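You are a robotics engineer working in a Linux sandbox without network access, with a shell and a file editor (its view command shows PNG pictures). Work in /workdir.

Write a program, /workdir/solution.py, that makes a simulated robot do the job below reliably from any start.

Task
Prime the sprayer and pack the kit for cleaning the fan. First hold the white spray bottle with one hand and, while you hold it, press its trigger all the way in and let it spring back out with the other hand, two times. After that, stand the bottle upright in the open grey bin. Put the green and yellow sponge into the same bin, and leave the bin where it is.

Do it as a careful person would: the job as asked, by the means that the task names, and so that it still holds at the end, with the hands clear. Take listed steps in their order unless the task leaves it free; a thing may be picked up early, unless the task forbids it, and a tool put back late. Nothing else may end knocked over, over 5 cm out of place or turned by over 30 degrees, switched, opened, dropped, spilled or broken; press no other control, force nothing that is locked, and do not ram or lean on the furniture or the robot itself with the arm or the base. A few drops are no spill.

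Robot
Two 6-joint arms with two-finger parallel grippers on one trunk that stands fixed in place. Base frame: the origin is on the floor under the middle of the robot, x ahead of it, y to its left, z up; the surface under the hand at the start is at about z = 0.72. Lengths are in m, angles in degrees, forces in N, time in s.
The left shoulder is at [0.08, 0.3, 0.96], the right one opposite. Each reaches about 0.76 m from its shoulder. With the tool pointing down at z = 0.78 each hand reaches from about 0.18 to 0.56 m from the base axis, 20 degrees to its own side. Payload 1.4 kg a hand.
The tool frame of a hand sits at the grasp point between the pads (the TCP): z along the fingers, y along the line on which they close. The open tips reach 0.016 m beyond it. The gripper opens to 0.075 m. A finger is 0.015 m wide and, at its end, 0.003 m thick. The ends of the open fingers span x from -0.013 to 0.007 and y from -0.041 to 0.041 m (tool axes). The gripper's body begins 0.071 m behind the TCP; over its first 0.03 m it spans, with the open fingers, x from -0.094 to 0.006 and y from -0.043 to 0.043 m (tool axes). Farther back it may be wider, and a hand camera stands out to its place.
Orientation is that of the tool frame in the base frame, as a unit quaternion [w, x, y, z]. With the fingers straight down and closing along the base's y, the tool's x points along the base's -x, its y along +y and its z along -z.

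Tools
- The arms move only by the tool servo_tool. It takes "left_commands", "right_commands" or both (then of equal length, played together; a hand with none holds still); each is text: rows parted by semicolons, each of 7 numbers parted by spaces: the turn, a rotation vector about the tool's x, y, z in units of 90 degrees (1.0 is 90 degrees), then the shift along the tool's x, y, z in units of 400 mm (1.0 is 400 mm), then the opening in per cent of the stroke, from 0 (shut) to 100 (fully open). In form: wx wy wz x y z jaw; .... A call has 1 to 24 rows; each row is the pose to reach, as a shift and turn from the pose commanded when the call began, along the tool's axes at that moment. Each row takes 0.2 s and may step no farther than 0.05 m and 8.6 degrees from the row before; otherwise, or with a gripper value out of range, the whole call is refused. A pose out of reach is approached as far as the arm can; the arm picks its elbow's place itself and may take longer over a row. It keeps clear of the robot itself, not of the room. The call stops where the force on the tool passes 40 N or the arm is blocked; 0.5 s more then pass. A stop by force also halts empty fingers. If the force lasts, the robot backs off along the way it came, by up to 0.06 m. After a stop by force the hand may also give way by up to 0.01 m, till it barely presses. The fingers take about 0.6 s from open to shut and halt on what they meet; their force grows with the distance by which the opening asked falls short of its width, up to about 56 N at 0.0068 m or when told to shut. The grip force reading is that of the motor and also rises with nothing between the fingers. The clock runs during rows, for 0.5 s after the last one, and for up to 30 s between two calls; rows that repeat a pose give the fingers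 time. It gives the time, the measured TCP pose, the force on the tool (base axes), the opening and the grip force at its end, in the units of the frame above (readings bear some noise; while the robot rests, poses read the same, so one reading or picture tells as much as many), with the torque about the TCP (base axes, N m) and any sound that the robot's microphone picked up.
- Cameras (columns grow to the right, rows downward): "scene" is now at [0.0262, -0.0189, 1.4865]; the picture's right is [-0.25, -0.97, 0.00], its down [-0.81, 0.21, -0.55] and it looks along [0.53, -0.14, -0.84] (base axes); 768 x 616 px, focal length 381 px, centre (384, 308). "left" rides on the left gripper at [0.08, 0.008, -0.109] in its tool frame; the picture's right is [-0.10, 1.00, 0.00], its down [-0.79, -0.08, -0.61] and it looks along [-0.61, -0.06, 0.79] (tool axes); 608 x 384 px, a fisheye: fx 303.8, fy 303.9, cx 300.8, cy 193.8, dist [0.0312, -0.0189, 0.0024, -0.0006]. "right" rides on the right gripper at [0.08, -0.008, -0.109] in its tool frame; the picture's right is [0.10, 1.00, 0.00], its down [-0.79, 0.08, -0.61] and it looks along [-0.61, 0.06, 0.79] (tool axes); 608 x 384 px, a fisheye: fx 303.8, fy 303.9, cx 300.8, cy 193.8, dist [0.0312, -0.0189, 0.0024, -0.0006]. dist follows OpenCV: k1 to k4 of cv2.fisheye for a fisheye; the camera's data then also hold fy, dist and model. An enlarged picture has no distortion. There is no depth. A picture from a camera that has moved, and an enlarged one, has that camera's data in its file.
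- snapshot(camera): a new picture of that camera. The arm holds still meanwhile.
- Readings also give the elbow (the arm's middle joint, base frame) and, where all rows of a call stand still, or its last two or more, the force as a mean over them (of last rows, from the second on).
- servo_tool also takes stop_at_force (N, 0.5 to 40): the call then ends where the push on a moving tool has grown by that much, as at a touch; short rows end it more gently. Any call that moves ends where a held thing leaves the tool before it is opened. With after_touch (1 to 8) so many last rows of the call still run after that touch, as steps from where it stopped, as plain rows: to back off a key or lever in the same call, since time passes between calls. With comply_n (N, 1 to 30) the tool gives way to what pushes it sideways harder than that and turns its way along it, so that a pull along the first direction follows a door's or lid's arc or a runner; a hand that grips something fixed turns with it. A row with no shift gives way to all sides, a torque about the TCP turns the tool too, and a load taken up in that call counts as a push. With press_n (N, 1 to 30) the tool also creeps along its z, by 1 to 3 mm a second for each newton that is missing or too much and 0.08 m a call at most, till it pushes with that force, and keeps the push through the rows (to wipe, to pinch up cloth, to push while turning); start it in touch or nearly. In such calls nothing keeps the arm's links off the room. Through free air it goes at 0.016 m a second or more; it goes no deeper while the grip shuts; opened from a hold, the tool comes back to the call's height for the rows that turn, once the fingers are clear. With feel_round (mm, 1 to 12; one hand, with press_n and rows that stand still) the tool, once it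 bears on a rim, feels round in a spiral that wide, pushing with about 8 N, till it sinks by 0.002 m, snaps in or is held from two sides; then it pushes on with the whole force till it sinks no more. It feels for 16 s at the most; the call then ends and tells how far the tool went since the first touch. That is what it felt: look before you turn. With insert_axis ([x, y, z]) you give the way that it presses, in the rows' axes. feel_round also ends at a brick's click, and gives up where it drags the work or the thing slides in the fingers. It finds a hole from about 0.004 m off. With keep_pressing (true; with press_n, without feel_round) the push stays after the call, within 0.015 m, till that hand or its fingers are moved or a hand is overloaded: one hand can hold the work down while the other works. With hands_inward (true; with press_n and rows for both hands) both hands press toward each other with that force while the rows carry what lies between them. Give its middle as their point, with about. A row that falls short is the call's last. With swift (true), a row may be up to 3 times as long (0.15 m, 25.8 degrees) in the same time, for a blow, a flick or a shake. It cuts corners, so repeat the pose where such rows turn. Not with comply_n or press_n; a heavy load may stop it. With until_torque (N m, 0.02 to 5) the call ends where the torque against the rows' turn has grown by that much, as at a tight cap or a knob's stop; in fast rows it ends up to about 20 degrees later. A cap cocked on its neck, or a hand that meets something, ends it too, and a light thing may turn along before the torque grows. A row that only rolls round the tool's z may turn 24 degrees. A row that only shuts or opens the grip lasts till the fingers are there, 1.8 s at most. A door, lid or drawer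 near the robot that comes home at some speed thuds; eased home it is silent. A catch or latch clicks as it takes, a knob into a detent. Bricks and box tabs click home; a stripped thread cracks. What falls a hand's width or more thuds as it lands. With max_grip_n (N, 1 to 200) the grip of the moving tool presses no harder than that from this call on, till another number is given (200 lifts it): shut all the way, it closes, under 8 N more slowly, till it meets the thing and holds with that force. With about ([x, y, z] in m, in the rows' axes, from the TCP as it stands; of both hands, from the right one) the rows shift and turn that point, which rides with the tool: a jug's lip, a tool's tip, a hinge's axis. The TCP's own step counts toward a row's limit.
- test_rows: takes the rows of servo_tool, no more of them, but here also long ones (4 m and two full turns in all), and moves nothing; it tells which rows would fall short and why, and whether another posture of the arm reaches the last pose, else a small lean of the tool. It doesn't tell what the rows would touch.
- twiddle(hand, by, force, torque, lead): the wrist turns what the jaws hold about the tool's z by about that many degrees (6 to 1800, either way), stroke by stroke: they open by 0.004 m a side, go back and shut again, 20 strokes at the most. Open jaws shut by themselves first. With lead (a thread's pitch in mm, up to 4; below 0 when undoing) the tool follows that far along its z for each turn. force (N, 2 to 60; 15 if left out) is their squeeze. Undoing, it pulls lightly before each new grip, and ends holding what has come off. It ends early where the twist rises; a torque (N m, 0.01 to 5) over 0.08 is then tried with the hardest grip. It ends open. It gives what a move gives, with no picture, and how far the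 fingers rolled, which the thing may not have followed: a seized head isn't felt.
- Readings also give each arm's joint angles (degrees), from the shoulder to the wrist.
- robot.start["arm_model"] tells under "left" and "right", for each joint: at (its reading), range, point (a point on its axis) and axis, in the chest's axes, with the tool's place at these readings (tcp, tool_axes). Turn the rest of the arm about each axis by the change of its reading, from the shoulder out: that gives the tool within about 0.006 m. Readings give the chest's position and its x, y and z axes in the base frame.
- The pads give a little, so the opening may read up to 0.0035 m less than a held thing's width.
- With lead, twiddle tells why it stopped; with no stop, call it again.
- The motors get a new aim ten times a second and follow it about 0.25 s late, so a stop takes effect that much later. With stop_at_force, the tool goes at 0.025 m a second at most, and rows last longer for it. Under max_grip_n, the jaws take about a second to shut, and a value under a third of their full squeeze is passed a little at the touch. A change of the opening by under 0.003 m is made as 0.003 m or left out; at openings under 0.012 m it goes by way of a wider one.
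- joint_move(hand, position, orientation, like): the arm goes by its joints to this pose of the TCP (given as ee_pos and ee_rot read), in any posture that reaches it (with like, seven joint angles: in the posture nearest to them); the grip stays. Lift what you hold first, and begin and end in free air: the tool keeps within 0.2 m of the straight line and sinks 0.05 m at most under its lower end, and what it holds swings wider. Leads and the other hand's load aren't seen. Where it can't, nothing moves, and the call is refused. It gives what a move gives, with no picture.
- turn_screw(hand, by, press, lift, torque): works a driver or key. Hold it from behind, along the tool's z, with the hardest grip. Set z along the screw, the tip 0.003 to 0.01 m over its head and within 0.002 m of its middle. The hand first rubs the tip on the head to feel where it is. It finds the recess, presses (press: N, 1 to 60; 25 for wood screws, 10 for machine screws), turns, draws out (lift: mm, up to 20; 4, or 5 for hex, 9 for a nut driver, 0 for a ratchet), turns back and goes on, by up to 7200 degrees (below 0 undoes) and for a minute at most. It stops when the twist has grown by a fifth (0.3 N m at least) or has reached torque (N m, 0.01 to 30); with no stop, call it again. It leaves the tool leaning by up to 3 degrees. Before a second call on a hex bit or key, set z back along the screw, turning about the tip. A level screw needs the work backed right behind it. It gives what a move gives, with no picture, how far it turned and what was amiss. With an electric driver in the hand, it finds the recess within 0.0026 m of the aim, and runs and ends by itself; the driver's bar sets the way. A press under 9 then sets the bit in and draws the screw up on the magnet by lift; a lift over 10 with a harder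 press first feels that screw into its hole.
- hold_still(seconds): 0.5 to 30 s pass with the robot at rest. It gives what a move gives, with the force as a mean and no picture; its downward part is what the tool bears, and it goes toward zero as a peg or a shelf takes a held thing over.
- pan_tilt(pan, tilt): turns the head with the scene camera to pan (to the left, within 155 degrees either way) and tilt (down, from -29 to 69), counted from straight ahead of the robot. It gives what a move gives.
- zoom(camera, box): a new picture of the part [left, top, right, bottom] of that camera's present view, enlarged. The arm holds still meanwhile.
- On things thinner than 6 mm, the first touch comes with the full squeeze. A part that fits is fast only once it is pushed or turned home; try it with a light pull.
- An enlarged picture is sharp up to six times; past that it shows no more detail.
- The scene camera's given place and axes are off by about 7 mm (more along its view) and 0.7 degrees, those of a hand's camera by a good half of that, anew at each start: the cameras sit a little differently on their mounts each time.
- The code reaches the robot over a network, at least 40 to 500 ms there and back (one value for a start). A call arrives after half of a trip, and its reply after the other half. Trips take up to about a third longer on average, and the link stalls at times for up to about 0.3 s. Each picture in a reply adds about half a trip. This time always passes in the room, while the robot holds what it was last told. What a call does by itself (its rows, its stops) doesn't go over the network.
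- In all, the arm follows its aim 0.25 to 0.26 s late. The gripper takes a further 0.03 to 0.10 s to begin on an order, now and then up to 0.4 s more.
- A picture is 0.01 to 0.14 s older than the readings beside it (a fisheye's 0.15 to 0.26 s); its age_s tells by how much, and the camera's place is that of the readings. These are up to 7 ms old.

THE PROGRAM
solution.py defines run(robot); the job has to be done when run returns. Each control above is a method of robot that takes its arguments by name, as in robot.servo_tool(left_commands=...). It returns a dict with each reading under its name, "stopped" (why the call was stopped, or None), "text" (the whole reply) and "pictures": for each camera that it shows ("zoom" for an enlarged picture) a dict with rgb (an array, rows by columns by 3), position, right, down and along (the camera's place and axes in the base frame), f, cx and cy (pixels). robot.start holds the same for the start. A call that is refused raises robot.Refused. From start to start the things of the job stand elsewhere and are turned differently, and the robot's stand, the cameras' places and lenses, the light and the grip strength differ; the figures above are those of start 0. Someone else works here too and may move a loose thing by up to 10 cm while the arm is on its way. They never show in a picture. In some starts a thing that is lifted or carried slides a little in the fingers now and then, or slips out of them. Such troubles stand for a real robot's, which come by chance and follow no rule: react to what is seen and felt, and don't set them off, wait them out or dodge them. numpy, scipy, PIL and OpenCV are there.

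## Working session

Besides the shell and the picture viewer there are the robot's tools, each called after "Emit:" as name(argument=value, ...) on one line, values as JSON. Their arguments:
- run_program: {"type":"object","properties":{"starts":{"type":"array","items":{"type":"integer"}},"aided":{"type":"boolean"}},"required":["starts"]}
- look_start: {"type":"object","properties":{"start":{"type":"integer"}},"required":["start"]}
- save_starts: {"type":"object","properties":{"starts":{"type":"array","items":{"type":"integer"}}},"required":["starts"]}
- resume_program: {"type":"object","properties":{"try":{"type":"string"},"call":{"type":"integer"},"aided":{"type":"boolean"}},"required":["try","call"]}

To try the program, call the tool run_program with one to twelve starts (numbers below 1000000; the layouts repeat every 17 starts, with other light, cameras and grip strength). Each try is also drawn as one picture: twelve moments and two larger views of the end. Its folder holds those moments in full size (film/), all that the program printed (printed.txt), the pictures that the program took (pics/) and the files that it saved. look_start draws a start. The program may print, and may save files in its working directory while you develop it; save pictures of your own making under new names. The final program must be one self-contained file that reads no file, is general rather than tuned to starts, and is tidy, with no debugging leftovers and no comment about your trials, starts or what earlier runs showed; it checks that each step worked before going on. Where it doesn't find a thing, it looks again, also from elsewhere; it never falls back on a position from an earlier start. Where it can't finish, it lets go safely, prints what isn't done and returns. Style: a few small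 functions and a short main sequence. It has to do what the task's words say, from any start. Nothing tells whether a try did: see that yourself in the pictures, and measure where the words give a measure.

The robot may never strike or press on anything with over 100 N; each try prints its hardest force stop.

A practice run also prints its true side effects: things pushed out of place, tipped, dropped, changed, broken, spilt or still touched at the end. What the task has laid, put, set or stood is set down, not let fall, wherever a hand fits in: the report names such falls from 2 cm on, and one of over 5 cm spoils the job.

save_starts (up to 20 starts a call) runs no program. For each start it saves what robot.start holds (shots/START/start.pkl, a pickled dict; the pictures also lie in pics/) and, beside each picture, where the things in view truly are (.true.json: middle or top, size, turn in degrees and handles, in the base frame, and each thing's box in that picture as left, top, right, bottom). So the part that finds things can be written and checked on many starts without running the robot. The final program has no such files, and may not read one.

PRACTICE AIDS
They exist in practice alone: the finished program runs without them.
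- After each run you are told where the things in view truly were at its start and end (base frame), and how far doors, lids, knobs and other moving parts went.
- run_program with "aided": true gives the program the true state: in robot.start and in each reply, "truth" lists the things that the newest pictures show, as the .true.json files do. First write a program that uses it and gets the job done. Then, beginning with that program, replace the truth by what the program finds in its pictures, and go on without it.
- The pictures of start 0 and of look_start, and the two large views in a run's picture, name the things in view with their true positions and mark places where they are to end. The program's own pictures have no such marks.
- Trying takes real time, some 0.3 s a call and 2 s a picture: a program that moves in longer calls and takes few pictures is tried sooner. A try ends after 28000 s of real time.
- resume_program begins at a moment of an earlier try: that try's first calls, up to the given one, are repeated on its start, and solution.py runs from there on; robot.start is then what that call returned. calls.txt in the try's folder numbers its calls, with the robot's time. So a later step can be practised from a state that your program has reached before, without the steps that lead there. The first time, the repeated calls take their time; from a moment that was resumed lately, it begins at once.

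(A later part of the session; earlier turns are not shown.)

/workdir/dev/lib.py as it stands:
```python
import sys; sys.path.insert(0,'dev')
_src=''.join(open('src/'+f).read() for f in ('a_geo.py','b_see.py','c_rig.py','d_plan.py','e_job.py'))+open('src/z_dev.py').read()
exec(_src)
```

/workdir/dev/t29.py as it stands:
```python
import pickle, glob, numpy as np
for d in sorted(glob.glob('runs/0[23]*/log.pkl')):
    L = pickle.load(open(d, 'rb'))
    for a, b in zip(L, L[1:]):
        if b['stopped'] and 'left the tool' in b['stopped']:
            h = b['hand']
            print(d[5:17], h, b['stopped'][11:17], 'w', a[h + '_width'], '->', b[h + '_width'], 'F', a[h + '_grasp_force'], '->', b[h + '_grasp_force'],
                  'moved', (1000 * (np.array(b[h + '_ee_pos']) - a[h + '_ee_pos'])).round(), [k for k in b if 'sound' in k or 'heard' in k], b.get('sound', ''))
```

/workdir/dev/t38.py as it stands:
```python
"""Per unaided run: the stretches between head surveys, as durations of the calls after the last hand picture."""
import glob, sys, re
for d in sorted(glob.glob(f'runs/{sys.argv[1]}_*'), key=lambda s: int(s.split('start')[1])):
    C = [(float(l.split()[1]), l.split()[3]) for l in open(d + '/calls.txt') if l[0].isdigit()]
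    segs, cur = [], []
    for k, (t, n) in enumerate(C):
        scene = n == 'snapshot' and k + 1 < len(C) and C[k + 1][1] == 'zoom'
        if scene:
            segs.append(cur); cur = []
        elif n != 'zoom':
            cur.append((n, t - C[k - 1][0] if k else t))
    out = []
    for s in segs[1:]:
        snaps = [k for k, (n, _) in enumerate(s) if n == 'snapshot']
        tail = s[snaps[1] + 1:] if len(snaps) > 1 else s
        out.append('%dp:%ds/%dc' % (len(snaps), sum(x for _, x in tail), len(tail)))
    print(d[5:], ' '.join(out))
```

Emit:
run_program(starts=[110,111,112,113,114,115,116,117,118,119,120,121])

```text
start 110: the program ran to its end; ended at 252 s after 116 calls; force stops 0; side effects: none; picture: runs/050_start110/film.png
truly, at the start (base frame, m): spray bottle middle [0.511, 0.343, 0.855], turned 68.0 degrees; spray bottle trigger middle [0.497, 0.309, 0.945], turned to -0.0 degrees (shut 0.0, open 20.0); parts bin middle [0.449, -0.19, 0.784], turned -90.0 degrees; sponge middle [0.352, 0.034, 0.736]; swing cord toggle middle [0.711, -0.15, 0.725], turned -98.0 degrees; pivot bolt middle [0.633, 0.139, 0.725], turned -93.0 degrees; pivot nut middle [0.65, 0.171, 0.723], turned -70.0 degrees; speed knob middle [0.626, 0.1, 0.737], turned -50.0 degrees; cross-head screwdriver middle [0.775, -0.094, 0.733], turned 93.0 degrees; mains cord middle [0.75, -0.129, 0.732]
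truly, at the end (base frame, m): spray bottle middle [0.499, -0.181, 0.861], turned -176.0 degrees; spray bottle trigger middle [0.53, -0.18, 0.954], turned to -0.0 degrees (shut 0.0, open 20.0); parts bin middle [0.45, -0.192, 0.782], turned -89.0 degrees; sponge middle [0.399, -0.199, 0.74]
truly, parts that move: spray bottle trigger turns from 0 (shut) to 20 (open) degrees: -0 at the start, -0 to 20 on the way, -0 at the end; fan rotor turns from 0 (shut) to 360 (open) degrees: 0 at the start, 0 to 0 on the way, 0 at the end
Done: the sprayer is primed and stands in the bin with the sponge.

start 111: the program ran to its end; ended at 241 s after 115 calls; force stops 0; side effects: none; picture: runs/050_start111/film.png
truly, at the start (base frame, m): spray bottle middle [0.382, 0.317, 0.855], turned -71.0 degrees; spray bottle trigger middle [0.37, 0.352, 0.945], turned to -0.0 degrees (shut 0.0, open 20.0); parts bin middle [0.449, -0.14, 0.784], turned -90.0 degrees; sponge middle [0.37, 0.018, 0.736]; pivot nut middle [0.65, 0.221, 0.723], turned -70.0 degrees; pivot bolt middle [0.633, 0.189, 0.725], turned -93.0 degrees; speed knob middle [0.626, 0.15, 0.737], turned -50.0 degrees; front guard middle [0.843, 0.229, 0.93], turned 18.0 degrees; fan rotor middle [0.865, 0.228, 0.899], turned to 0.0 degrees (shut 0.0, open 360.0); cross-head screwdriver middle [0.775, -0.044, 0.733], turned 93.0 degrees
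truly, at the end (base frame, m): spray bottle middle [0.48, -0.144, 0.86], turned 2.0 degrees; spray bottle trigger middle [0.443, -0.146, 0.95], turned to -0.0 degrees (shut 0.0, open 20.0); parts bin middle [0.45, -0.14, 0.783], turned -90.0 degrees; sponge middle [0.384, -0.14, 0.745]
truly, parts that move: spray bottle trigger turns from 0 (shut) to 20 (open) degrees: -0 at the start, -0 to 20 on the way, -0 at the end; fan rotor turns from 0 (shut) to 360 (open) degrees: 0 at the start, 0 to 0 on the way, 0 at the end; clamp screw turns from 0 (shut) to 1440 (open) degrees: 720 at the start, 720 to 720 on the way, 720 at the end
Done: the sprayer is primed and stands in the bin with the sponge.

start 112: the program ran to its end; ended at 227 s after 115 calls; force stops 0; side effects: none; picture: runs/050_start112/film.png
truly, at the start (base frame, m): spray bottle middle [0.49, 0.332, 0.855], turned 47.0 degrees; spray bottle trigger middle [0.465, 0.305, 0.945], turned to -0.0 degrees (shut 0.0, open 20.0); parts bin middle [0.549, -0.19, 0.784], turned -90.0 degrees; sponge middle [0.491, 0.002, 0.736]
truly, at the end (base frame, m): spray bottle middle [0.58, -0.199, 0.859], turned -1.0 degrees; spray bottle trigger middle [0.544, -0.199, 0.95], turned to -0.0 degrees (shut 0.0, open 20.0); parts bin middle [0.548, -0.191, 0.783], turned -90.0 degrees; sponge middle [0.484, -0.197, 0.746]
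truly, parts that move: spray bottle trigger turns from 0 (shut) to 20 (open) degrees: -0 at the start, -0 to 20 on the way, -0 at the end; fan rotor turns from 0 (shut) to 360 (open) degrees: 0 at the start, 0 to 0 on the way, 0 at the end; clamp screw turns from 0 (shut) to 1440 (open) degrees: 720 at the start, 720 to 720 on the way, 720 at the end
Done: the sprayer is primed and stands in the bin with the sponge.

start 113: the program ran to its end; ended at 248 s after 109 calls; force stops 0; side effects: none; picture: runs/050_start113/film.png
truly, at the start (base frame, m): spray bottle middle [0.59, 0.284, 0.855], turned 135.0 degrees; spray bottle trigger middle [0.616, 0.259, 0.945], turned to -0.0 degrees (shut 0.0, open 20.0); parts bin middle [0.499, -0.24, 0.784], turned -90.0 degrees; sponge middle [0.457, -0.015, 0.736]; pivot nut middle [0.7, 0.121, 0.723], turned -70.0 degrees; pivot bolt middle [0.683, 0.089, 0.725], turned -93.0 degrees; speed knob middle [0.676, 0.05, 0.737], turned -50.0 degrees; swing cord toggle middle [0.761, -0.2, 0.725], turned -98.0 degrees; cross-head screwdriver middle [0.825, -0.144, 0.733], turned 93.0 degrees; mains cord middle [0.8, -0.179, 0.732]
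truly, at the end (base frame, m): spray bottle middle [0.538, -0.232, 0.859], turned 180.0 degrees; spray bottle trigger middle [0.574, -0.232, 0.949], turned to -0.0 degrees (shut 0.0, open 20.0); parts bin middle [0.499, -0.242, 0.783], turned -89.0 degrees; sponge middle [0.436, -0.251, 0.74]
truly, parts that move: spray bottle trigger turns from 0 (shut) to 20 (open) degrees: -0 at the start, -0 to 20 on the way, -0 at the end; fan rotor turns from 0 (shut) to 360 (open) degrees: 0 at the start, 0 to 0 on the way, 0 at the end
Done: the sprayer is primed and stands in the bin with the sponge.

start 114: the program ran to its end; ended at 302 s after 153 calls; force stops 0; side effects: none; picture: runs/050_start114/film.png
truly, at the start (base frame, m): spray bottle middle [0.489, 0.132, 0.855], turned -107.0 degrees; spray bottle trigger middle [0.499, 0.168, 0.945], turned to -0.0 degrees (shut 0.0, open 20.0); parts bin middle [0.499, -0.24, 0.784], turned -90.0 degrees; sponge middle [0.42, -0.036, 0.736]; pivot nut middle [0.7, 0.121, 0.723], turned -70.0 degrees; pivot bolt middle [0.683, 0.089, 0.725], turned -93.0 degrees; speed knob middle [0.676, 0.05, 0.737], turned -50.0 degrees; cross-head screwdriver middle [0.825, -0.144, 0.733], turned 93.0 degrees; mains cord middle [0.8, -0.179, 0.732]
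truly, at the end (base frame, m): spray bottle middle [0.534, -0.241, 0.859], turned 1.0 degrees; spray bottle trigger middle [0.497, -0.242, 0.949], turned to -0.0 degrees (shut 0.0, open 20.0); parts bin middle [0.5, -0.24, 0.783], turned -90.0 degrees; sponge middle [0.436, -0.238, 0.74]
truly, parts that move: spray bottle trigger turns from 0 (shut) to 20 (open) degrees: -0 at the start, -0 to 20 on the way, -0 at the end; fan rotor turns from 0 (shut) to 360 (open) degrees: 0 at the start, 0 to 0 on the way, 0 at the end
Done: the sprayer is primed and stands in the bin with the sponge.

start 115: the program ran to its end; ended at 257 s after 116 calls; force stops 0; side effects: none; picture: runs/050_start115/film.png
truly, at the start (base frame, m): spray bottle middle [0.412, 0.256, 0.855], turned 132.0 degrees; spray bottle trigger middle [0.436, 0.229, 0.945], turned to -0.0 degrees (shut 0.0, open 20.0); parts bin middle [0.449, -0.29, 0.784], turned -90.0 degrees; sponge middle [0.334, -0.118, 0.736]; pivot nut middle [0.65, 0.071, 0.723], turned -70.0 degrees; pivot bolt middle [0.633, 0.039, 0.725], turned -93.0 degrees; speed knob middle [0.626, 0.0, 0.737], turned -50.0 degrees; cross-head screwdriver middle [0.775, -0.194, 0.733], turned 93.0 degrees; mains cord middle [0.75, -0.229, 0.732]; front guard middle [0.843, 0.079, 0.93], turned 18.0 degrees; fan rotor middle [0.865, 0.078, 0.899], turned to 0.0 degrees (shut 0.0, open 360.0)
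truly, at the end (base frame, m): spray bottle middle [0.485, -0.286, 0.859], turned 1.0 degrees; spray bottle trigger middle [0.448, -0.287, 0.949], turned to -0.0 degrees (shut 0.0, open 20.0); parts bin middle [0.45, -0.29, 0.783], turned -90.0 degrees; sponge middle [0.387, -0.289, 0.74]
truly, parts that move: spray bottle trigger turns from 0 (shut) to 20 (open) degrees: -0 at the start, -0 to 20 on the way, -0 at the end; fan rotor turns from 0 (shut) to 360 (open) degrees: 0 at the start, 0 to 0 on the way, 0 at the end
Done: the sprayer is primed and stands in the bin with the sponge.

start 116: the program ran to its end; ended at 321 s after 126 calls; force stops 0; side effects: none; picture: runs/050_start116/film.png
truly, at the start (base frame, m): spray bottle middle [0.464, 0.108, 0.855], turned 46.0 degrees; spray bottle trigger middle [0.439, 0.082, 0.945], turned to -0.0 degrees (shut 0.0, open 20.0); parts bin middle [0.449, -0.24, 0.784], turned -90.0 degrees; sponge middle [0.318, -0.081, 0.736]; pivot nut middle [0.65, 0.121, 0.723], turned -70.0 degrees; pivot bolt middle [0.633, 0.089, 0.725], turned -93.0 degrees; speed knob middle [0.626, 0.05, 0.737], turned -50.0 degrees; cross-head screwdriver middle [0.775, -0.144, 0.733], turned 93.0 degrees; mains cord middle [0.75, -0.179, 0.732]
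truly, at the end (base frame, m): spray bottle middle [0.483, -0.242, 0.86], turned 0.0 degrees; spray bottle trigger middle [0.447, -0.243, 0.95], turned to -0.0 degrees (shut 0.0, open 20.0); parts bin middle [0.45, -0.24, 0.783], turned -90.0 degrees; sponge middle [0.385, -0.242, 0.741]
truly, parts that move: spray bottle trigger turns from 0 (shut) to 20 (open) degrees: -0 at the start, -0 to 20 on the way, -0 at the end; fan rotor turns from 0 (shut) to 360 (open) degrees: 0 at the start, 0 to 0 on the way, 0 at the end
Done: the sprayer is primed and stands in the bin with the sponge.

start 117: the program ran to its end; ended at 201 s after 91 calls; force stops 0; side effects: none; picture: runs/050_start117/film.png
truly, at the start (base frame, m): spray bottle middle [0.47, 0.154, 0.855], turned 8.0 degrees; spray bottle trigger middle [0.433, 0.148, 0.945], turned to -0.0 degrees (shut 0.0, open 20.0); parts bin middle [0.449, -0.24, 0.784], turned -90.0 degrees; sponge middle [0.469, -0.042, 0.736]; pivot nut middle [0.65, 0.121, 0.723], turned -70.0 degrees; pivot bolt middle [0.633, 0.089, 0.725], turned -93.0 degrees; speed knob middle [0.626, 0.05, 0.737], turned -50.0 degrees; cross-head screwdriver middle [0.775, -0.144, 0.733], turned 93.0 degrees; mains cord middle [0.75, -0.179, 0.732]
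truly, at the end (base frame, m): spray bottle middle [0.484, -0.246, 0.859], turned 0.0 degrees; spray bottle trigger middle [0.448, -0.246, 0.949], turned to -0.0 degrees (shut 0.0, open 20.0); parts bin middle [0.45, -0.241, 0.783], turned -90.0 degrees; sponge middle [0.386, -0.241, 0.74]
truly, parts that move: spray bottle trigger turns from 0 (shut) to 20 (open) degrees: -0 at the start, -0 to 20 on the way, -0 at the end; fan rotor turns from 0 (shut) to 360 (open) degrees: 0 at the start, 0 to 0 on the way, 0 at the end
Done: the sprayer is primed and stands in the bin with the sponge.

start 118: the program ran to its end; ended at 452 s after 223 calls; force stops 0; side effects: spray tipped; spray was dropped, not set down; picture: runs/050_start118/film.png
truly, at the start (base frame, m): spray bottle middle [0.534, 0.121, 0.855], turned -134.0 degrees; spray bottle trigger middle [0.559, 0.147, 0.945], turned to -0.0 degrees (shut 0.0, open 20.0); parts bin middle [0.449, -0.29, 0.784], turned -90.0 degrees; sponge middle [0.375, 0.022, 0.736]; cross-head screwdriver middle [0.775, -0.194, 0.733], turned 93.0 degrees; pivot nut middle [0.65, 0.071, 0.723], turned -70.0 degrees; pivot bolt middle [0.633, 0.039, 0.725], turned -93.0 degrees; mains cord middle [0.75, -0.229, 0.732]; speed knob middle [0.626, 0.0, 0.737], turned -50.0 degrees
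truly, at the end (base frame, m): spray bottle middle [0.425, 0.106, 0.753], turned -149.0 degrees; spray bottle trigger middle [0.407, 0.201, 0.738], turned to -0.0 degrees (shut 0.0, open 20.0); parts bin middle [0.449, -0.29, 0.784], turned -90.0 degrees; sponge middle [0.383, 0.03, 0.749]
truly, parts that move: spray bottle trigger turns from 0 (shut) to 20 (open) degrees: -0 at the start, -0 to -0 on the way, -0 at the end; fan rotor turns from 0 (shut) to 360 (open) degrees: 0 at the start, 0 to 0 on the way, 0 at the end; clamp screw turns from 0 (shut) to 1440 (open) degrees: 720 at the start, 720 to 720 on the way, 720 at the end
Not done: the sprayer is not primed, the bottle is not seen in the bin, the sponge is not seen in the bin (last trouble: the bottle is not where it was).

start 119: the program ran to its end; ended at 249 s after 113 calls; force stops 0; side effects: none; picture: runs/050_start119/film.png
truly, at the start (base frame, m): spray bottle middle [0.621, 0.105, 0.855], turned 15.0 degrees; spray bottle trigger middle [0.585, 0.096, 0.945], turned to -0.0 degrees (shut 0.0, open 20.0); parts bin middle [0.549, -0.34, 0.784], turned -90.0 degrees; sponge middle [0.431, -0.112, 0.736]; speed knob middle [0.726, -0.05, 0.737], turned -50.0 degrees
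truly, at the end (base frame, m): spray bottle middle [0.592, -0.335, 0.86], turned 178.0 degrees; spray bottle trigger middle [0.627, -0.337, 0.951], turned to -0.0 degrees (shut 0.0, open 20.0); parts bin middle [0.55, -0.34, 0.783], turned -90.0 degrees; sponge middle [0.491, -0.341, 0.741]
truly, parts that move: spray bottle trigger turns from 0 (shut) to 20 (open) degrees: -0 at the start, -0 to 20 on the way, -0 at the end; fan rotor turns from 0 (shut) to 360 (open) degrees: 0 at the start, 0 to 0 on the way, 0 at the end
Done: the sprayer is primed and stands in the bin with the sponge.

start 120: the program ran to its end; ended at 336 s after 159 calls; force stops 0; side effects: none; picture: runs/050_start120/film.png
truly, at the start (base frame, m): spray bottle middle [0.55, 0.149, 0.855], turned 161.0 degrees; spray bottle trigger middle [0.585, 0.137, 0.945], turned to -0.0 degrees (shut 0.0, open 20.0); parts bin middle [0.549, -0.29, 0.784], turned -90.0 degrees; sponge middle [0.524, -0.109, 0.736]
truly, at the end (base frame, m): spray bottle middle [0.588, -0.292, 0.861], turned -3.0 degrees; spray bottle trigger middle [0.548, -0.292, 0.95], turned to -0.0 degrees (shut 0.0, open 20.0); parts bin middle [0.55, -0.29, 0.783], turned -90.0 degrees; sponge middle [0.491, -0.293, 0.741]
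truly, parts that move: spray bottle trigger turns from 0 (shut) to 20 (open) degrees: -0 at the start, -0 to 20 on the way, -0 at the end; fan rotor turns from 0 (shut) to 360 (open) degrees: 0 at the start, 0 to 0 on the way, 0 at the end
Done: the sprayer is primed and stands in the bin with the sponge.

start 121: the program ran to its end; ended at 304 s after 131 calls; force stops 0; side effects: none; picture: runs/050_start121/film.png
truly, at the start (base frame, m): spray bottle middle [0.37, 0.361, 0.855], turned 100.0 degrees; spray bottle trigger middle [0.377, 0.324, 0.945], turned to -0.0 degrees (shut 0.0, open 20.0); parts bin middle [0.399, -0.14, 0.784], turned -90.0 degrees; sponge middle [0.31, 0.106, 0.736]; pivot nut middle [0.6, 0.221, 0.723], turned -70.0 degrees; pivot bolt middle [0.583, 0.189, 0.725], turned -93.0 degrees; speed knob middle [0.576, 0.15, 0.737], turned -50.0 degrees; swing cord toggle middle [0.661, -0.1, 0.725], turned -98.0 degrees; cross-head screwdriver middle [0.725, -0.044, 0.733], turned 93.0 degrees; mains cord middle [0.7, -0.079, 0.732]; front guard middle [0.793, 0.229, 0.93], turned 18.0 degrees; fan rotor middle [0.815, 0.228, 0.899], turned to 0.0 degrees (shut 0.0, open 360.0)
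truly, at the end (base frame, m): spray bottle middle [0.442, -0.13, 0.862], turned 179.0 degrees; spray bottle trigger middle [0.473, -0.131, 0.955], turned to -0.0 degrees (shut 0.0, open 20.0); parts bin middle [0.399, -0.14, 0.783], turned -90.0 degrees; sponge middle [0.347, -0.133, 0.741]
truly, parts that move: spray bottle trigger turns from 0 (shut) to 20 (open) degrees: -0 at the start, -0 to 20 on the way, -0 at the end; fan rotor turns from 0 (shut) to 360 (open) degrees: 0 at the start, 0 to 0 on the way, 0 at the end
Done: the sprayer is primed and stands in the bin with the sponge.
```

View /workdir/runs/050_start118/film.png

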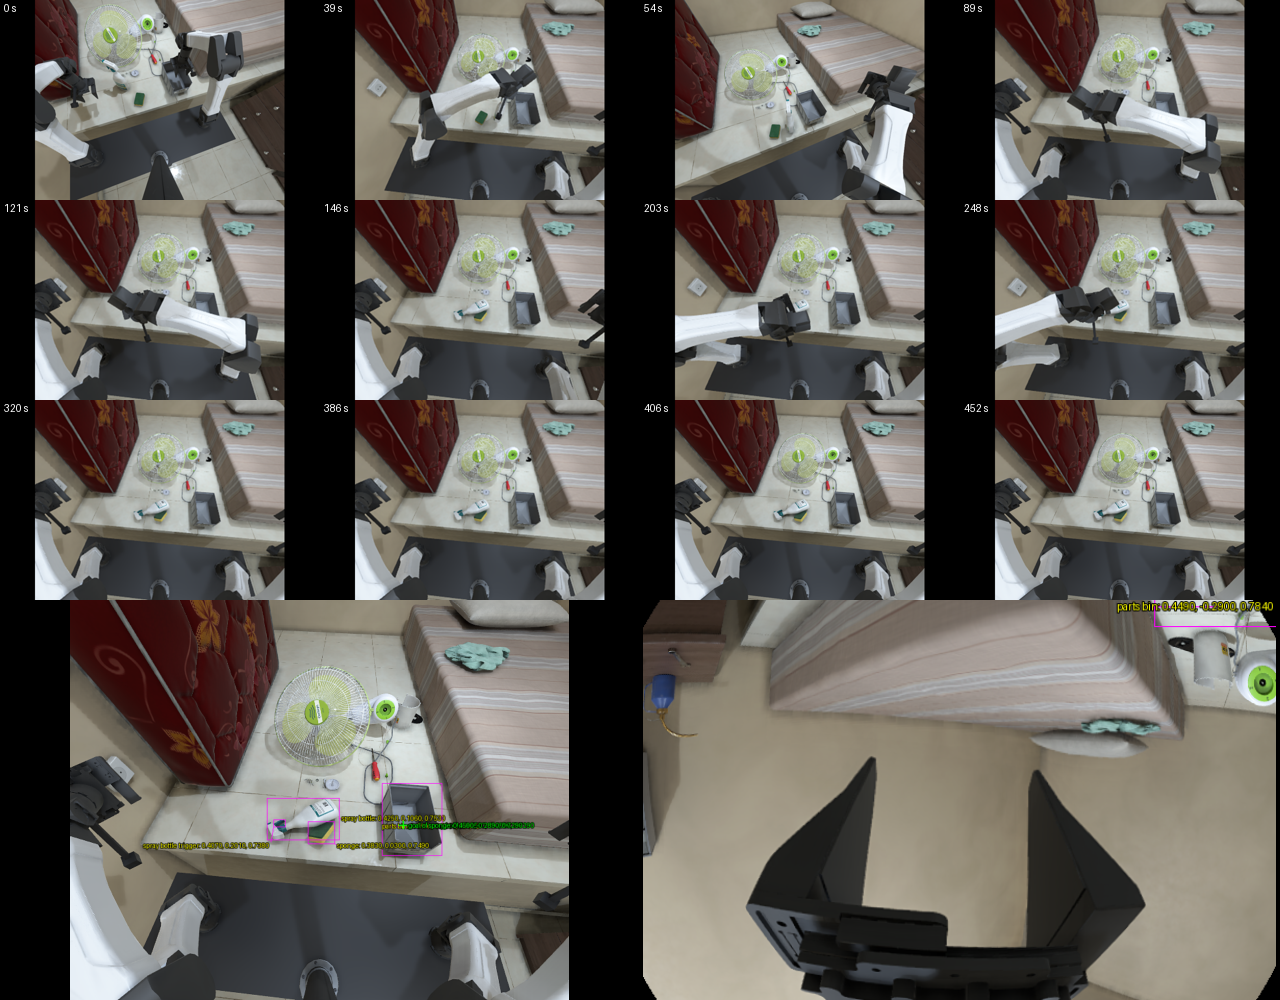

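```bash
cd /workdir && cp solution.py tmp/final_050.py; python dev/t38.py 050; sed -n 1,75p runs/050_start118/calls.txt | awk '{printf "%s:%s:%s  ", $1,$2,$4} END {print ""}'; ls runs/050_start118/pics | grep png | head -50 | tr '\n' ' '
```

```text
050_start110 2p:30s/11c 8p:49s/26c 0p:19s/5c 2p:41s/14c 2p:41s/15c
050_start111 2p:24s/10c 8p:53s/29c 0p:18s/5c 2p:36s/13c 2p:40s/13c
050_start112 2p:20s/8c 8p:48s/26c 0p:18s/5c 2p:37s/13c 2p:42s/17c
050_start113 2p:22s/9c 2p:26s/8c 8p:63s/29c 0p:19s/5c 2p:46s/15c
050_start114 2p:18s/10c 2p:23s/9c 2p:21s/11c 8p:49s/28c 0p:18s/5c 2p:40s/14c 2p:40s/15c
050_start115 2p:26s/10c 8p:49s/25c 0p:18s/5c 2p:44s/15c 2p:42s/15c
050_start116 2p:30s/12c 1p:18s/6c 8p:63s/26c 0p:21s/5c 2p:46s/14c 2p:46s/14c
050_start117 2p:22s/8c 8p:56s/26c 0p:20s/5c 2p:46s/16c
050_start118 2p:25s/10c 0p:1s/1c 2p:22s/9c 1p:14s/6c 1p:15s/7c 1p:14s/6c 1p:15s/7c 1p:20s/5c 1p:21s/6c 1p:22s/7c 1p:19s/5c 1p:19s/5c 1p:21s/6c 1p:21s/7c 1p:19s/5c 1p:22s/7c 1p:21s/6c 1p:19s/5c 1p:18s/5c 1p:22s/7c
050_start119 2p:26s/10c 8p:52s/26c 0p:18s/5c 2p:39s/13c 2p:41s/14c
050_start120 2p:20s/8c 2p:20s/8c 2p:19s/8c 2p:27s/10c 8p:57s/29c 0p:10s/4c 2p:27s/10c 2p:41s/14c
050_start121 2p:30s/9c 2p:23s/9c 8p:54s/26c 0p:21s/5c 2p:44s/14c 2p:45s/15c
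1:5.0:servo_tool  2:5.1:snapshot  3:10.1:servo_tool  4:10.2:snapshot  5:11.6:pan_tilt  6:11.7:snapshot  7:11.9:zoom  8:12.1:zoom  9:12.5:zoom  10:23.8:servo_tool  11:23.9:snapshot  12:25.8:servo_tool  13:25.9:snapshot  14:28.9:servo_tool  15:30.5:servo_tool  16:31.5:servo_tool  17:33.3:servo_tool  18:38.7:servo_tool  19:40.3:servo_tool  20:43.5:servo_tool  21:44.8:servo_tool  22:50.2:servo_tool  23:51.6:servo_tool  24:51.7:snapshot  25:51.9:zoom  26:52.1:zoom  27:52.4:zoom  28:53.9:pan_tilt  29:53.9:snapshot  30:54.1:zoom  31:58.2:servo_tool  32:58.3:snapshot  33:60.2:servo_tool  34:60.2:snapshot  35:63.8:servo_tool  36:65.4:servo_tool  37:66.4:servo_tool  38:68.2:servo_tool  39:73.7:servo_tool  40:75.1:servo_tool  41:76.9:servo_tool  42:81.3:servo_tool  43:82.7:pan_tilt  44:82.7:snapshot  45:83.0:zoom  46:83.2:zoom  47:83.6:zoom  48:89.1:servo_tool  49:89.2:snapshot  50:90.7:servo_tool  51:92.0:servo_tool  52:97.5:servo_tool  53:98.2:servo_tool  54:98.3:snapshot  55:98.5:zoom  56:98.7:zoom  57:99.1:zoom  58:104.6:servo_tool  59:105.4:servo_tool  60:105.5:snapshot  61:106.9:servo_tool  62:108.3:servo_tool  63:113.7:servo_tool  64:114.7:servo_tool  65:114.8:snapshot  66:115.0:zoom  67:115.2:zoom  68:115.6:zoom  69:121.1:servo_tool  70:121.2:snapshot  71:122.6:servo_tool  72:124.0:servo_tool  73:129.5:servo_tool  74:130.3:servo_tool  75:130.4:snapshot  
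000_left.png 000_right.png 000_scene.png 003_left.png 006_right.png 008_scene.png 009_zoom.png 010_zoom.png 011_zoom.png 014_left.png 016_left.png 031_scene.png 032_zoom.png 033_zoom.png 034_zoom.png 036_scene.png 037_zoom.png 039_right.png 042_right.png 055_scene.png 056_zoom.png 057_zoom.png 058_zoom.png 061_right.png 067_scene.png 068_zoom.png 069_zoom.png 070_zoom.png 074_right.png 080_scene.png 081_zoom.png 082_zoom.png 083_zoom.png 086_right.png 092_scene.png 093_zoom.png 094_zoom.png 095_zoom.png 099_right.png 105_scene.png 106_zoom.png 107_zoom.png 108_zoom.png 111_left.png 115_scene.png 116_zoom.png 117_zoom.png 118_zoom.png 121_left.png 126_scene.png 
```

```bash
cd /workdir && cat dev/probe.py | head -30; cat > solution.py <<'E'
def run(robot):
    print(robot.start.get('stopped'))
    print(robot.start['text'][:1800])
    for cam in ('scene', 'right'):
        r = robot.snapshot(camera=cam)
        for t in r.get('truth', []):
            if t['name'] in ('spray bottle', 'sponge'):
                print(cam, t['name'], t['centre'], t.get('yaw'), t.get('tilt'))
E
python - <<'E'
from PIL import Image
d='runs/050_start118/pics/'
names=['031_scene','032_zoom','036_scene','037_zoom','039_right','042_right','055_scene','056_zoom']
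m=Image.new('RGB',(4*480,2*385))
for i,n in enumerate(names):
    im=Image.open(d+n+'.png').convert('RGB'); im.thumbnail((480,385))
    m.paste(im,((i%4)*480,(i//4)*385))
m.save('tmp/s118.png')
E
```

```text
def run(robot):
    rig = Rig(robot)
    here = rig.pose('right')
    C = np.array([0.085, 0, -0.12])
    def ok(*Ts):
        rows = [gap(here, T) for T in Ts]
        return robot.test_rows(right_commands='; '.join(' '.join(f'{v:.5f}' for v in (*(w / 90), *(d / 0.4), 100)) for d, w in rows))['text']
    for y, heading, pitch in ((-0.15, 0, 53), (-0.3, 0, 58), (-0.05, 40, 55), (0.05, 60, 55), (-0.15, 0, 30)):
        out = []
        P = lambda x, z: frame([x, y, z], tool_rot(heading, pitch)) @ frame(-C)
        for x in (0.195, 0.185, 0.175, 0.165, 0.15, 0.12):
            lo, hi, why = 0.78, 0.98, ''
            for _ in range(6):
                mid = (lo + hi) / 2
                t = ok(raised(here, 0.15), P(x, 1.0), P(x, mid))
                if 'every row' not in t: lo, why = mid, 'B' if 'body' in t else 'j'
                else: hi = mid
            out.append('%.3f:%.3f%s' % (x, hi, why))
        print(y, heading, pitch, ' '.join(out))
```

View /workdir/tmp/s118.png

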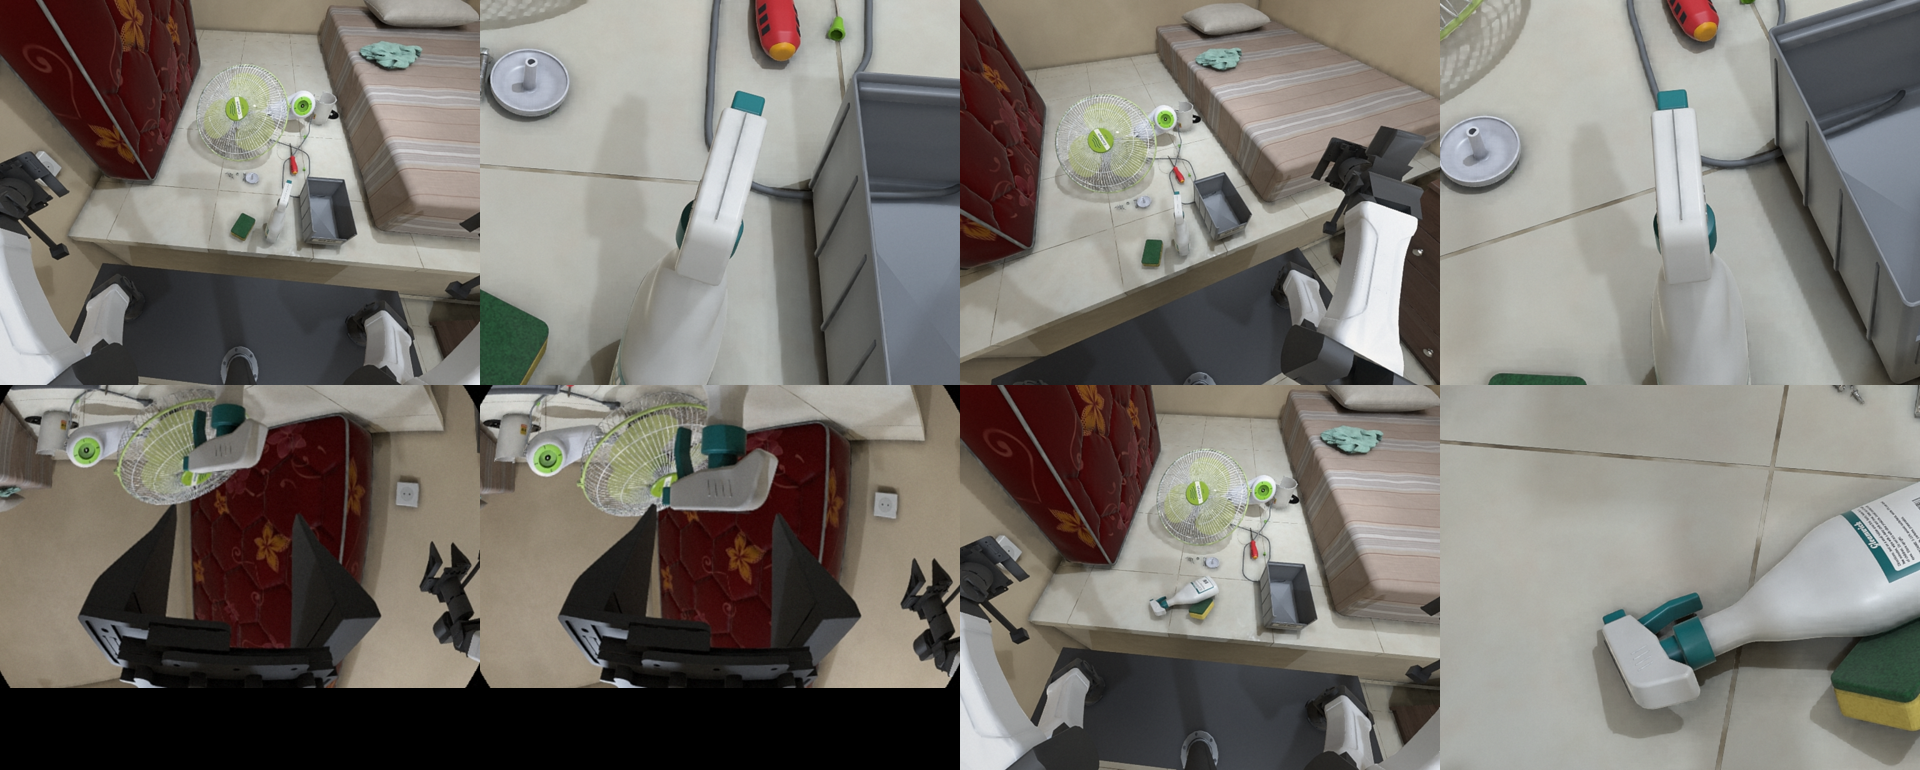

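Emit:
resume_program(try="050_start118", call=39, aided=true)

```text
start 118: the program ran to its end; ended at 74 s after 2 calls; force stops 0; side effects: spray tipped; spray was dropped, not set down; picture: runs/051_start118/film.png
truly, at the start (base frame, m): spray bottle middle [0.534, 0.121, 0.855], turned -134.0 degrees; spray bottle trigger middle [0.559, 0.147, 0.945], turned to -0.0 degrees (shut 0.0, open 20.0); parts bin middle [0.449, -0.29, 0.784], turned -90.0 degrees; sponge middle [0.375, 0.022, 0.736]; cross-head screwdriver middle [0.775, -0.194, 0.733], turned 93.0 degrees; pivot nut middle [0.65, 0.071, 0.723], turned -70.0 degrees; pivot bolt middle [0.633, 0.039, 0.725], turned -93.0 degrees; mains cord middle [0.75, -0.229, 0.732]; speed knob middle [0.626, 0.0, 0.737], turned -50.0 degrees
truly, at the end (base frame, m): spray bottle middle [0.426, 0.106, 0.754], turned -149.0 degrees; spray bottle trigger middle [0.407, 0.201, 0.738], turned to -0.0 degrees (shut 0.0, open 20.0); parts bin middle [0.449, -0.29, 0.784], turned -90.0 degrees; sponge middle [0.384, 0.031, 0.75]; speed knob middle [0.626, 0.0, 0.737], turned -50.0 degrees; pivot bolt middle [0.633, 0.039, 0.725], turned -93.0 degrees; plate screw middle [0.624, 0.09, 0.722], turned 133.0 degrees; pivot nut middle [0.65, 0.071, 0.723], turned -70.0 degrees; plate screw middle [0.64, 0.097, 0.722], turned 88.0 degrees; plate screw middle [0.635, 0.109, 0.722], turned -32.0 degrees; front guard middle [0.843, 0.079, 0.93], turned 18.0 degrees; cross-head screwdriver middle [0.775, -0.194, 0.733], turned 93.0 degrees; swing cord toggle middle [0.711, -0.25, 0.725], turned -98.0 degrees
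truly, parts that move: spray bottle trigger turns from 0 (shut) to 20 (open) degrees: -0 at the start, -0 to -0 on the way, -0 at the end; fan rotor turns from 0 (shut) to 360 (open) degrees: 0 at the start, 0 to 0 on the way, 0 at the end
stopped in row 17 (right hand): the held thing left the tool; the commanded pose is now the measured one
time_s: 73.7
left_ee_pos: [0.2398, 0.4799, 1.0995]
left_ee_rot: [0.459, -0.332, 0.802, 0.191]
left_wrist_force: [0.2, -0.9, -0.2]
left_wrist_torque: [0.0, -0.01, 0.0]
left_width: 0.075
left_grasp_force: 0.1
left_joint angles: [-44.8, -43.0, 0.0, 122.0, 41.4, 90.4, 0.1]
left_elbow: [-0.054, 0.1871, 1.153]
right_ee_pos: [0.4733, -0.0791, 1.0539]
right_ee_rot: [0.456, -0.199, 0.861, 0.109]
right_wrist_force: [0.8, 0.4, -0.1]
right_wrist_torque: [0.03, -0.01, -0.06]
right_width: 0.0
right_grasp_force: 39.7
right_joint angles: [28.6, 4.8, 0.0, 98.5, 20.8, 91.7, 1.6]
right_elbow: [0.097, -0.2801, 1.2231]
right joints allow a turn about the tool's z of: [120.0, -120.0]
chest position: [-0.0001, 0.0, 0.9599]
chest axes: [[1.0, 0.0, 0.0], [0.0, 1.0, 0.0], [0.0, 0.0, 1.0]]
head pan, tilt: [-22.1, 52.0]
stopped in row 17 (right hand): the held thing left the tool; the commanded pose is now the measured one
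scene spray bottle [0.426, 0.106, 0.755] -149.0 91
scene sponge [0.385, 0.031, 0.751] None None
right spray bottle [0.425, 0.107, 0.753] -149.0 92
right sponge [0.383, 0.031, 0.749] None None
```

Emit:
resume_program(try="050_start118", call=38, aided=true)

```text
start 118: the program ran to its end; ended at 68 s after 2 calls; force stops 0; side effects: spray is still touched; picture: runs/052_start118/film.png
truly, at the start (base frame, m): spray bottle middle [0.534, 0.121, 0.855], turned -134.0 degrees; spray bottle trigger middle [0.559, 0.147, 0.945], turned to -0.0 degrees (shut 0.0, open 20.0); parts bin middle [0.449, -0.29, 0.784], turned -90.0 degrees; sponge middle [0.375, 0.022, 0.736]; cross-head screwdriver middle [0.775, -0.194, 0.733], turned 93.0 degrees; pivot nut middle [0.65, 0.071, 0.723], turned -70.0 degrees; pivot bolt middle [0.633, 0.039, 0.725], turned -93.0 degrees; mains cord middle [0.75, -0.229, 0.732]; speed knob middle [0.626, 0.0, 0.737], turned -50.0 degrees
truly, at the end (base frame, m): spray bottle middle [0.379, -0.094, 0.855], turned 165.0 degrees; spray bottle trigger middle [0.415, -0.103, 0.945], turned to -0.0 degrees (shut 0.0, open 20.0); parts bin middle [0.449, -0.29, 0.784], turned -90.0 degrees; sponge middle [0.375, 0.022, 0.736]; speed knob middle [0.626, 0.0, 0.737], turned -50.0 degrees; pivot bolt middle [0.633, 0.039, 0.725], turned -93.0 degrees; pivot nut middle [0.65, 0.071, 0.723], turned -70.0 degrees; cross-head screwdriver middle [0.775, -0.194, 0.733], turned 93.0 degrees; swing cord toggle middle [0.711, -0.25, 0.725], turned -98.0 degrees; mains cord middle [0.75, -0.229, 0.732]
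truly, parts that move: spray bottle trigger turns from 0 (shut) to 20 (open) degrees: -0 at the start, -0 to -0 on the way, -0 at the end; fan rotor turns from 0 (shut) to 360 (open) degrees: 0 at the start, 0 to 0 on the way, 0 at the end
None
time_s: 68.2
left_ee_pos: [0.2397, 0.48, 1.0995]
left_ee_rot: [0.459, -0.332, 0.802, 0.191]
left_wrist_force: [0.9, -1.5, 0.5]
left_mean force: [0.95, -1.06, 0.6]
left_wrist_torque: [-0.01, 0.01, 0.07]
left_width: 0.075
left_grasp_force: 0.0
left_joint angles: [-44.8, -43.0, 0.0, 122.0, 41.4, 90.3, 0.0]
left_elbow: [-0.0531, 0.1869, 1.153]
right_ee_pos: [0.3903, -0.1014, 0.9571]
right_ee_rot: [0.378, 0.091, 0.92, -0.056]
right_wrist_force: [-0.2, -0.9, 1.4]
right_mean force: [-1.38, -0.95, 1.81]
right_wrist_torque: [-0.01, 0.02, -0.02]
right_width: 0.0242
right_grasp_force: 52.0
right_joint angles: [41.9, 6.3, 0.0, 109.4, 35.1, 125.8, 43.5]
right_elbow: [0.0958, -0.267, 1.2221]
right joints allow a turn about the tool's z of: [70.0, -170.0]
chest position: [-0.0002, 0.0, 0.9599]
chest axes: [[1.0, 0.0, 0.0001], [0.0, 1.0, 0.0], [-0.0001, 0.0, 1.0]]
head pan, tilt: [-22.1, 52.0]
scene spray bottle [0.379, -0.094, 0.855] 165.0 0
scene sponge [0.375, 0.022, 0.736] None None
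right spray bottle [0.379, -0.094, 0.855] 165.0 0
right sponge [0.375, 0.022, 0.736] None None
```

```bash
cd /workdir && cp tmp/final_050.py solution.py && sed -i "s#runs/0\[23\]\*/log.pkl#runs/0[2345]*/log.pkl#" dev/t29.py && python dev/t29.py; cat dev/t30.py | sed -n 1,60p
```

```text
020_start2/l right row 9  w 0.024 -> 0.0 F 50.6 -> 38.2 moved [12.  5. 83.] [] 
021_start0/l left row 11 w 0.0238 -> 0.0 F 55.5 -> 42.8 moved [ 11.  -3. 108.] [] 
021_start0/l left row 10 w 0.0238 -> 0.0 F 55.9 -> 43.4 moved [  7.   3. 100.] [] 
021_start3/l right row 9  w 0.024 -> 0.0 F 60.2 -> 45.9 moved [15.  9. 89.] [] 
021_start4/l right row 9  w 0.0239 -> 0.0 F 59.2 -> 42.4 moved [14.  9. 61.] [] 
021_start4/l right row 11 w 0.0239 -> 0.0 F 59.1 -> 42.4 moved [21.  9. 79.] [] 
022_start1/l right row 11 w 0.0239 -> 0.0 F 51.9 -> 40.1 moved [20. 10. 75.] [] 
022_start1/l right row 10 w 0.0239 -> 0.0 F 52.1 -> 40.0 moved [19.  4. 96.] [] 
025_start15/ left row 11 w 0.0239 -> 0.0 F 57.8 -> 41.8 moved [ -4. -18.  87.] [] 
028_start21/ left row 10 w 0.024 -> 0.0 F 59.2 -> 44.8 moved [13. -7. 74.] [] 
028_start22/ right row 11 w 0.024 -> 0.0 F 58.0 -> 29.9 moved [ -5.   2. 120.] [] 
028_start26/ left row 14 w 0.024 -> 0.0 F 50.4 -> 36.7 moved [ 17. -64.  82.] [] 
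031_start19/ right row 9  w 0.024 -> 0.0 F 50.7 -> 39.4 moved [11. 10. 88.] [] 
032_start21/ left row 12 w 0.024 -> 0.0 F 58.8 -> 45.7 moved [  6. -11.  99.] [] 
032_start31/ left row 9  w 0.0239 -> 0.0 F 56.3 -> 42.9 moved [12. -3. 75.] [] 
032_start35/ right row 9  w 0.0239 -> 0.0 F 52.1 -> 36.5 moved [16. 15. 76.] [] 
032_start35/ right row 9  w 0.0239 -> 0.0 F 52.7 -> 40.0 moved [13. 14. 96.] [] 
036_start64/ left row 10 w 0.0239 -> 0.0 F 53.7 -> 38.0 moved [14. -7. 71.] [] 
036_start69/ right row 9  w 0.0239 -> 0.0 F 51.9 -> 40.4 moved [ 4.  8. 75.] [] 
036_start71/ left row 9  w 0.024 -> 0.0 F 59.8 -> 45.9 moved [ 2. -5. 83.] [] 
036_start71/ left row 9  w 0.024 -> 0.0 F 59.8 -> 45.7 moved [ 3. -8. 83.] [] 
036_start72/ left row 12 w 0.0239 -> 0.0 F 59.0 -> 45.4 moved [ 2.  6. 85.] [] 
036_start74/ left row 10 w 0.0238 -> 0.0 F 55.6 -> 43.0 moved [17. -5. 70.] [] 
042_start70/ right row 13 w 0.0238 -> 0.0 F 51.5 -> 33.5 moved [ 17. -50.  85.] [] 
042_start76/ right row 9  w 0.024 -> 0.0 F 51.3 -> 39.0 moved [ 8.  5. 84.] [] 
042_start76/ right row 10 w 0.024 -> 0.0 F 51.4 -> 39.0 moved [ 19. -21.  99.] [] 
042_start76/ right row 11 w 0.024 -> 0.0 F 51.1 -> 35.2 moved [ 22. -36. 101.] [] 
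042_start76/ right row 11 w 0.024 -> 0.0 F 51.4 -> 37.5 moved [ 11.  14. 106.] [] 
042_start76/ right row 10 w 0.024 -> 0.0 F 51.3 -> 39.5 moved [11. 15. 95.] [] 
042_start76/ right row 10 w 0.024 -> 0.0 F 51.3 -> 37.2 moved [ 11.  16. 116.] [] 
043_start76/ right row 1  w 0.024 -> 0.0 F 49.6 -> 36.1 moved [ 9. 10. 48.] [] 
047_start14/ right row 7  w 0.0582 -> 0.0378 F 3.7 -> 0.0 moved [ 0. -2. 27.] [] 
047_start14/ right row 6  w 0.056 -> 0.0307 F 3.4 -> 0.1 moved [-34. -11.  20.] [] 
047_start16/ right row 7  w 0.0609 -> 0.0426 F 3.3 -> 0.1 moved [-4. 19. 25.] [] 
047_start16/ right row 7  w 0.0595 -> 0.0443 F 3.1 -> 0.2 moved [ 33. -17.  28.] [] 
047_start16/ left row 6  w 0.0611 -> 0.0369 F 3.0 -> 0.1 moved [11. 20. 26.] [] 
047_start16/ right row 7  w 0.0597 -> 0.0295 F 3.5 -> 0.0 moved [-3.  1. 22.] [] 
047_start16/ right row 6  w 0.0586 -> 0.0254 F 3.3 -> 0.0 moved [18. -5. 33.] [] 
047_start16/ right row 10 w 0.0239 -> 0.0 F 51.7 -> 40.5 moved [ 6.  6. 72.] [] 
047_start3/l right row 6  w 0.058 -> 0.024 F 3.4 -> 0.1 moved [-7.  9. 25.] [] 
047_start3/l right row 7  w 0.0571 -> 0.0321 F 3.1 -> 0.1 moved [-15.  26.  26.] [] 
047_start3/l right row 6  w 0.0593 -> 0.0282 F 3.7 -> 0.0 moved [-12.  18.  26.] [] 
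047_start3/l right row 10 w 0.024 -> 0.0 F 60.1 -> 40.2 moved [ 7. -2. 89.] [] 
047_start7/l left row 7  w 0.0619 -> 0.0286 F 3.0 -> 0.0 moved [16. -1. 33.] [] 
047_start7/l left row 8  w 0.0567 -> 0.0324 F 2.7 -> 0.1 moved [-18.  15.  18.] [] 
047_start76/ left row 8  w 0.0558 -> 0.0223 F 3.4 -> 0.1 moved [-0.  5. 28.] [] 
047_start76/ left row 7  w 0.0578 -> 0.0433 F 3.7 -> 0.1 moved [-8.  2. 25.] [] 
047_start76/ left row 8  w 0.0598 -> 0.0326 F 3.2 -> 0.1 moved [-8.  4. 26.] [] 
047_start76/ left row 8  w 0.0593 -> 0.033 F 2.7 -> 0.1 moved [-3.  9. 36.] [] 
047_start76/ left row 6  w 0.0588 -> 0.0405 F 3.1 -> 0.1 moved [-2. 16. 25.] [] 
047_start9/l right row 7  w 0.0514 -> 0.0269 F 2.8 -> 0.1 moved [-1. -4. 23.] [] 
047_start9/l left row 8  w 0.0598 -> 0.021 F 3.3 -> 0.0 moved [ 1.  3. 30.] [] 
047_start9/l right row 7  w 0.0549 -> 0.036 F 2.9 -> 0.1 moved [-0. -2. 20.] [] 
exec(open('/workdir/dev/lib.py').read())
import glob,re,os,json
num=lambda s:np.array([float(x) for x in re.findall(r'-?\d+\.?\d*',s)])
br=lambda l:[num(x) for x in re.findall(r'\[([^\]]*)\]',l)]
rows=[]
for d in sorted(glob.glob('/workdir/runs/0*/notes.txt')):
    if d[14:17]<sys.argv[1]: continue
    D=os.path.dirname(d)
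    N=open(d).read().splitlines()
    try: L=pickle.load(open(D+'/log.pkl','rb'))
    except Exception: continue
    mount={}
    for i,l in enumerate(N):
        m=re.match(r'\s*([\d.]+) mount (\w+)',l)
        if m: mount[m.group(2)]=br(l)[0]
        m=re.match(r'\s*([\d.]+) shut (\w+)',l)
        if m and i+2<len(N) and 'truth bottle' in N[i+1]:
            t,hand=float(m.group(1)),m.group(2)
            slip='left the tool' in N[i+2]
            other='STOP' in N[i+2] or 'TROUBLE' in N[i+2]
            k=min(range(len(L)),key=lambda k:abs(L[k]['time_s']-t))
            e=L[k]; w,x,y,z=e[hand+'_ee_rot']; R=Rotation.from_quat([x,y,z,w]).as_matrix()
            pitch=np.degrees(np.arcsin(-R[2,2])); byaw=float(re.search(r'yaw (-?\d+)',N[i+1]).group(1))
            rel=wrap(np.degrees(np.arctan2(R[1,2],R[0,2]))-byaw)
            s=[x for x in N[:i] if 'sight '+hand+' bottle' in x][-1]
            rows.append(dict(run=D[14:],t=t,hand=hand,slip=slip,other=other,pitch=pitch,rel=rel,force=e[hand+'_grasp_force'],w=e[hand+'_width'],mount=mount.get(hand),vs=br(s)[-1],err=br(l)[1],pos=e[hand+'_ee_pos'],tilt=re.search(r'tilt (\S+)',N[i+1]).group(1),nxt=N[i+2][:70],q=ik(hand,frame(e[hand+'_ee_pos'],R))))
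pickle.dump(rows,open('tmp/grips.pkl','wb'))
print(len(rows),sum(r['slip'] for r in rows))
for r in rows:
    if r['slip']: print(r['run'],r['t'],r['hand'],'pitch %.0f rel %.0f F %.0f w %.4f'%(r['pitch'],r['rel'],r['force'],r['w']),'mount',r['mount'],'vs',r['vs'],'err',r['err'],'tilt',r['tilt'],r['nxt'][24:42])
```

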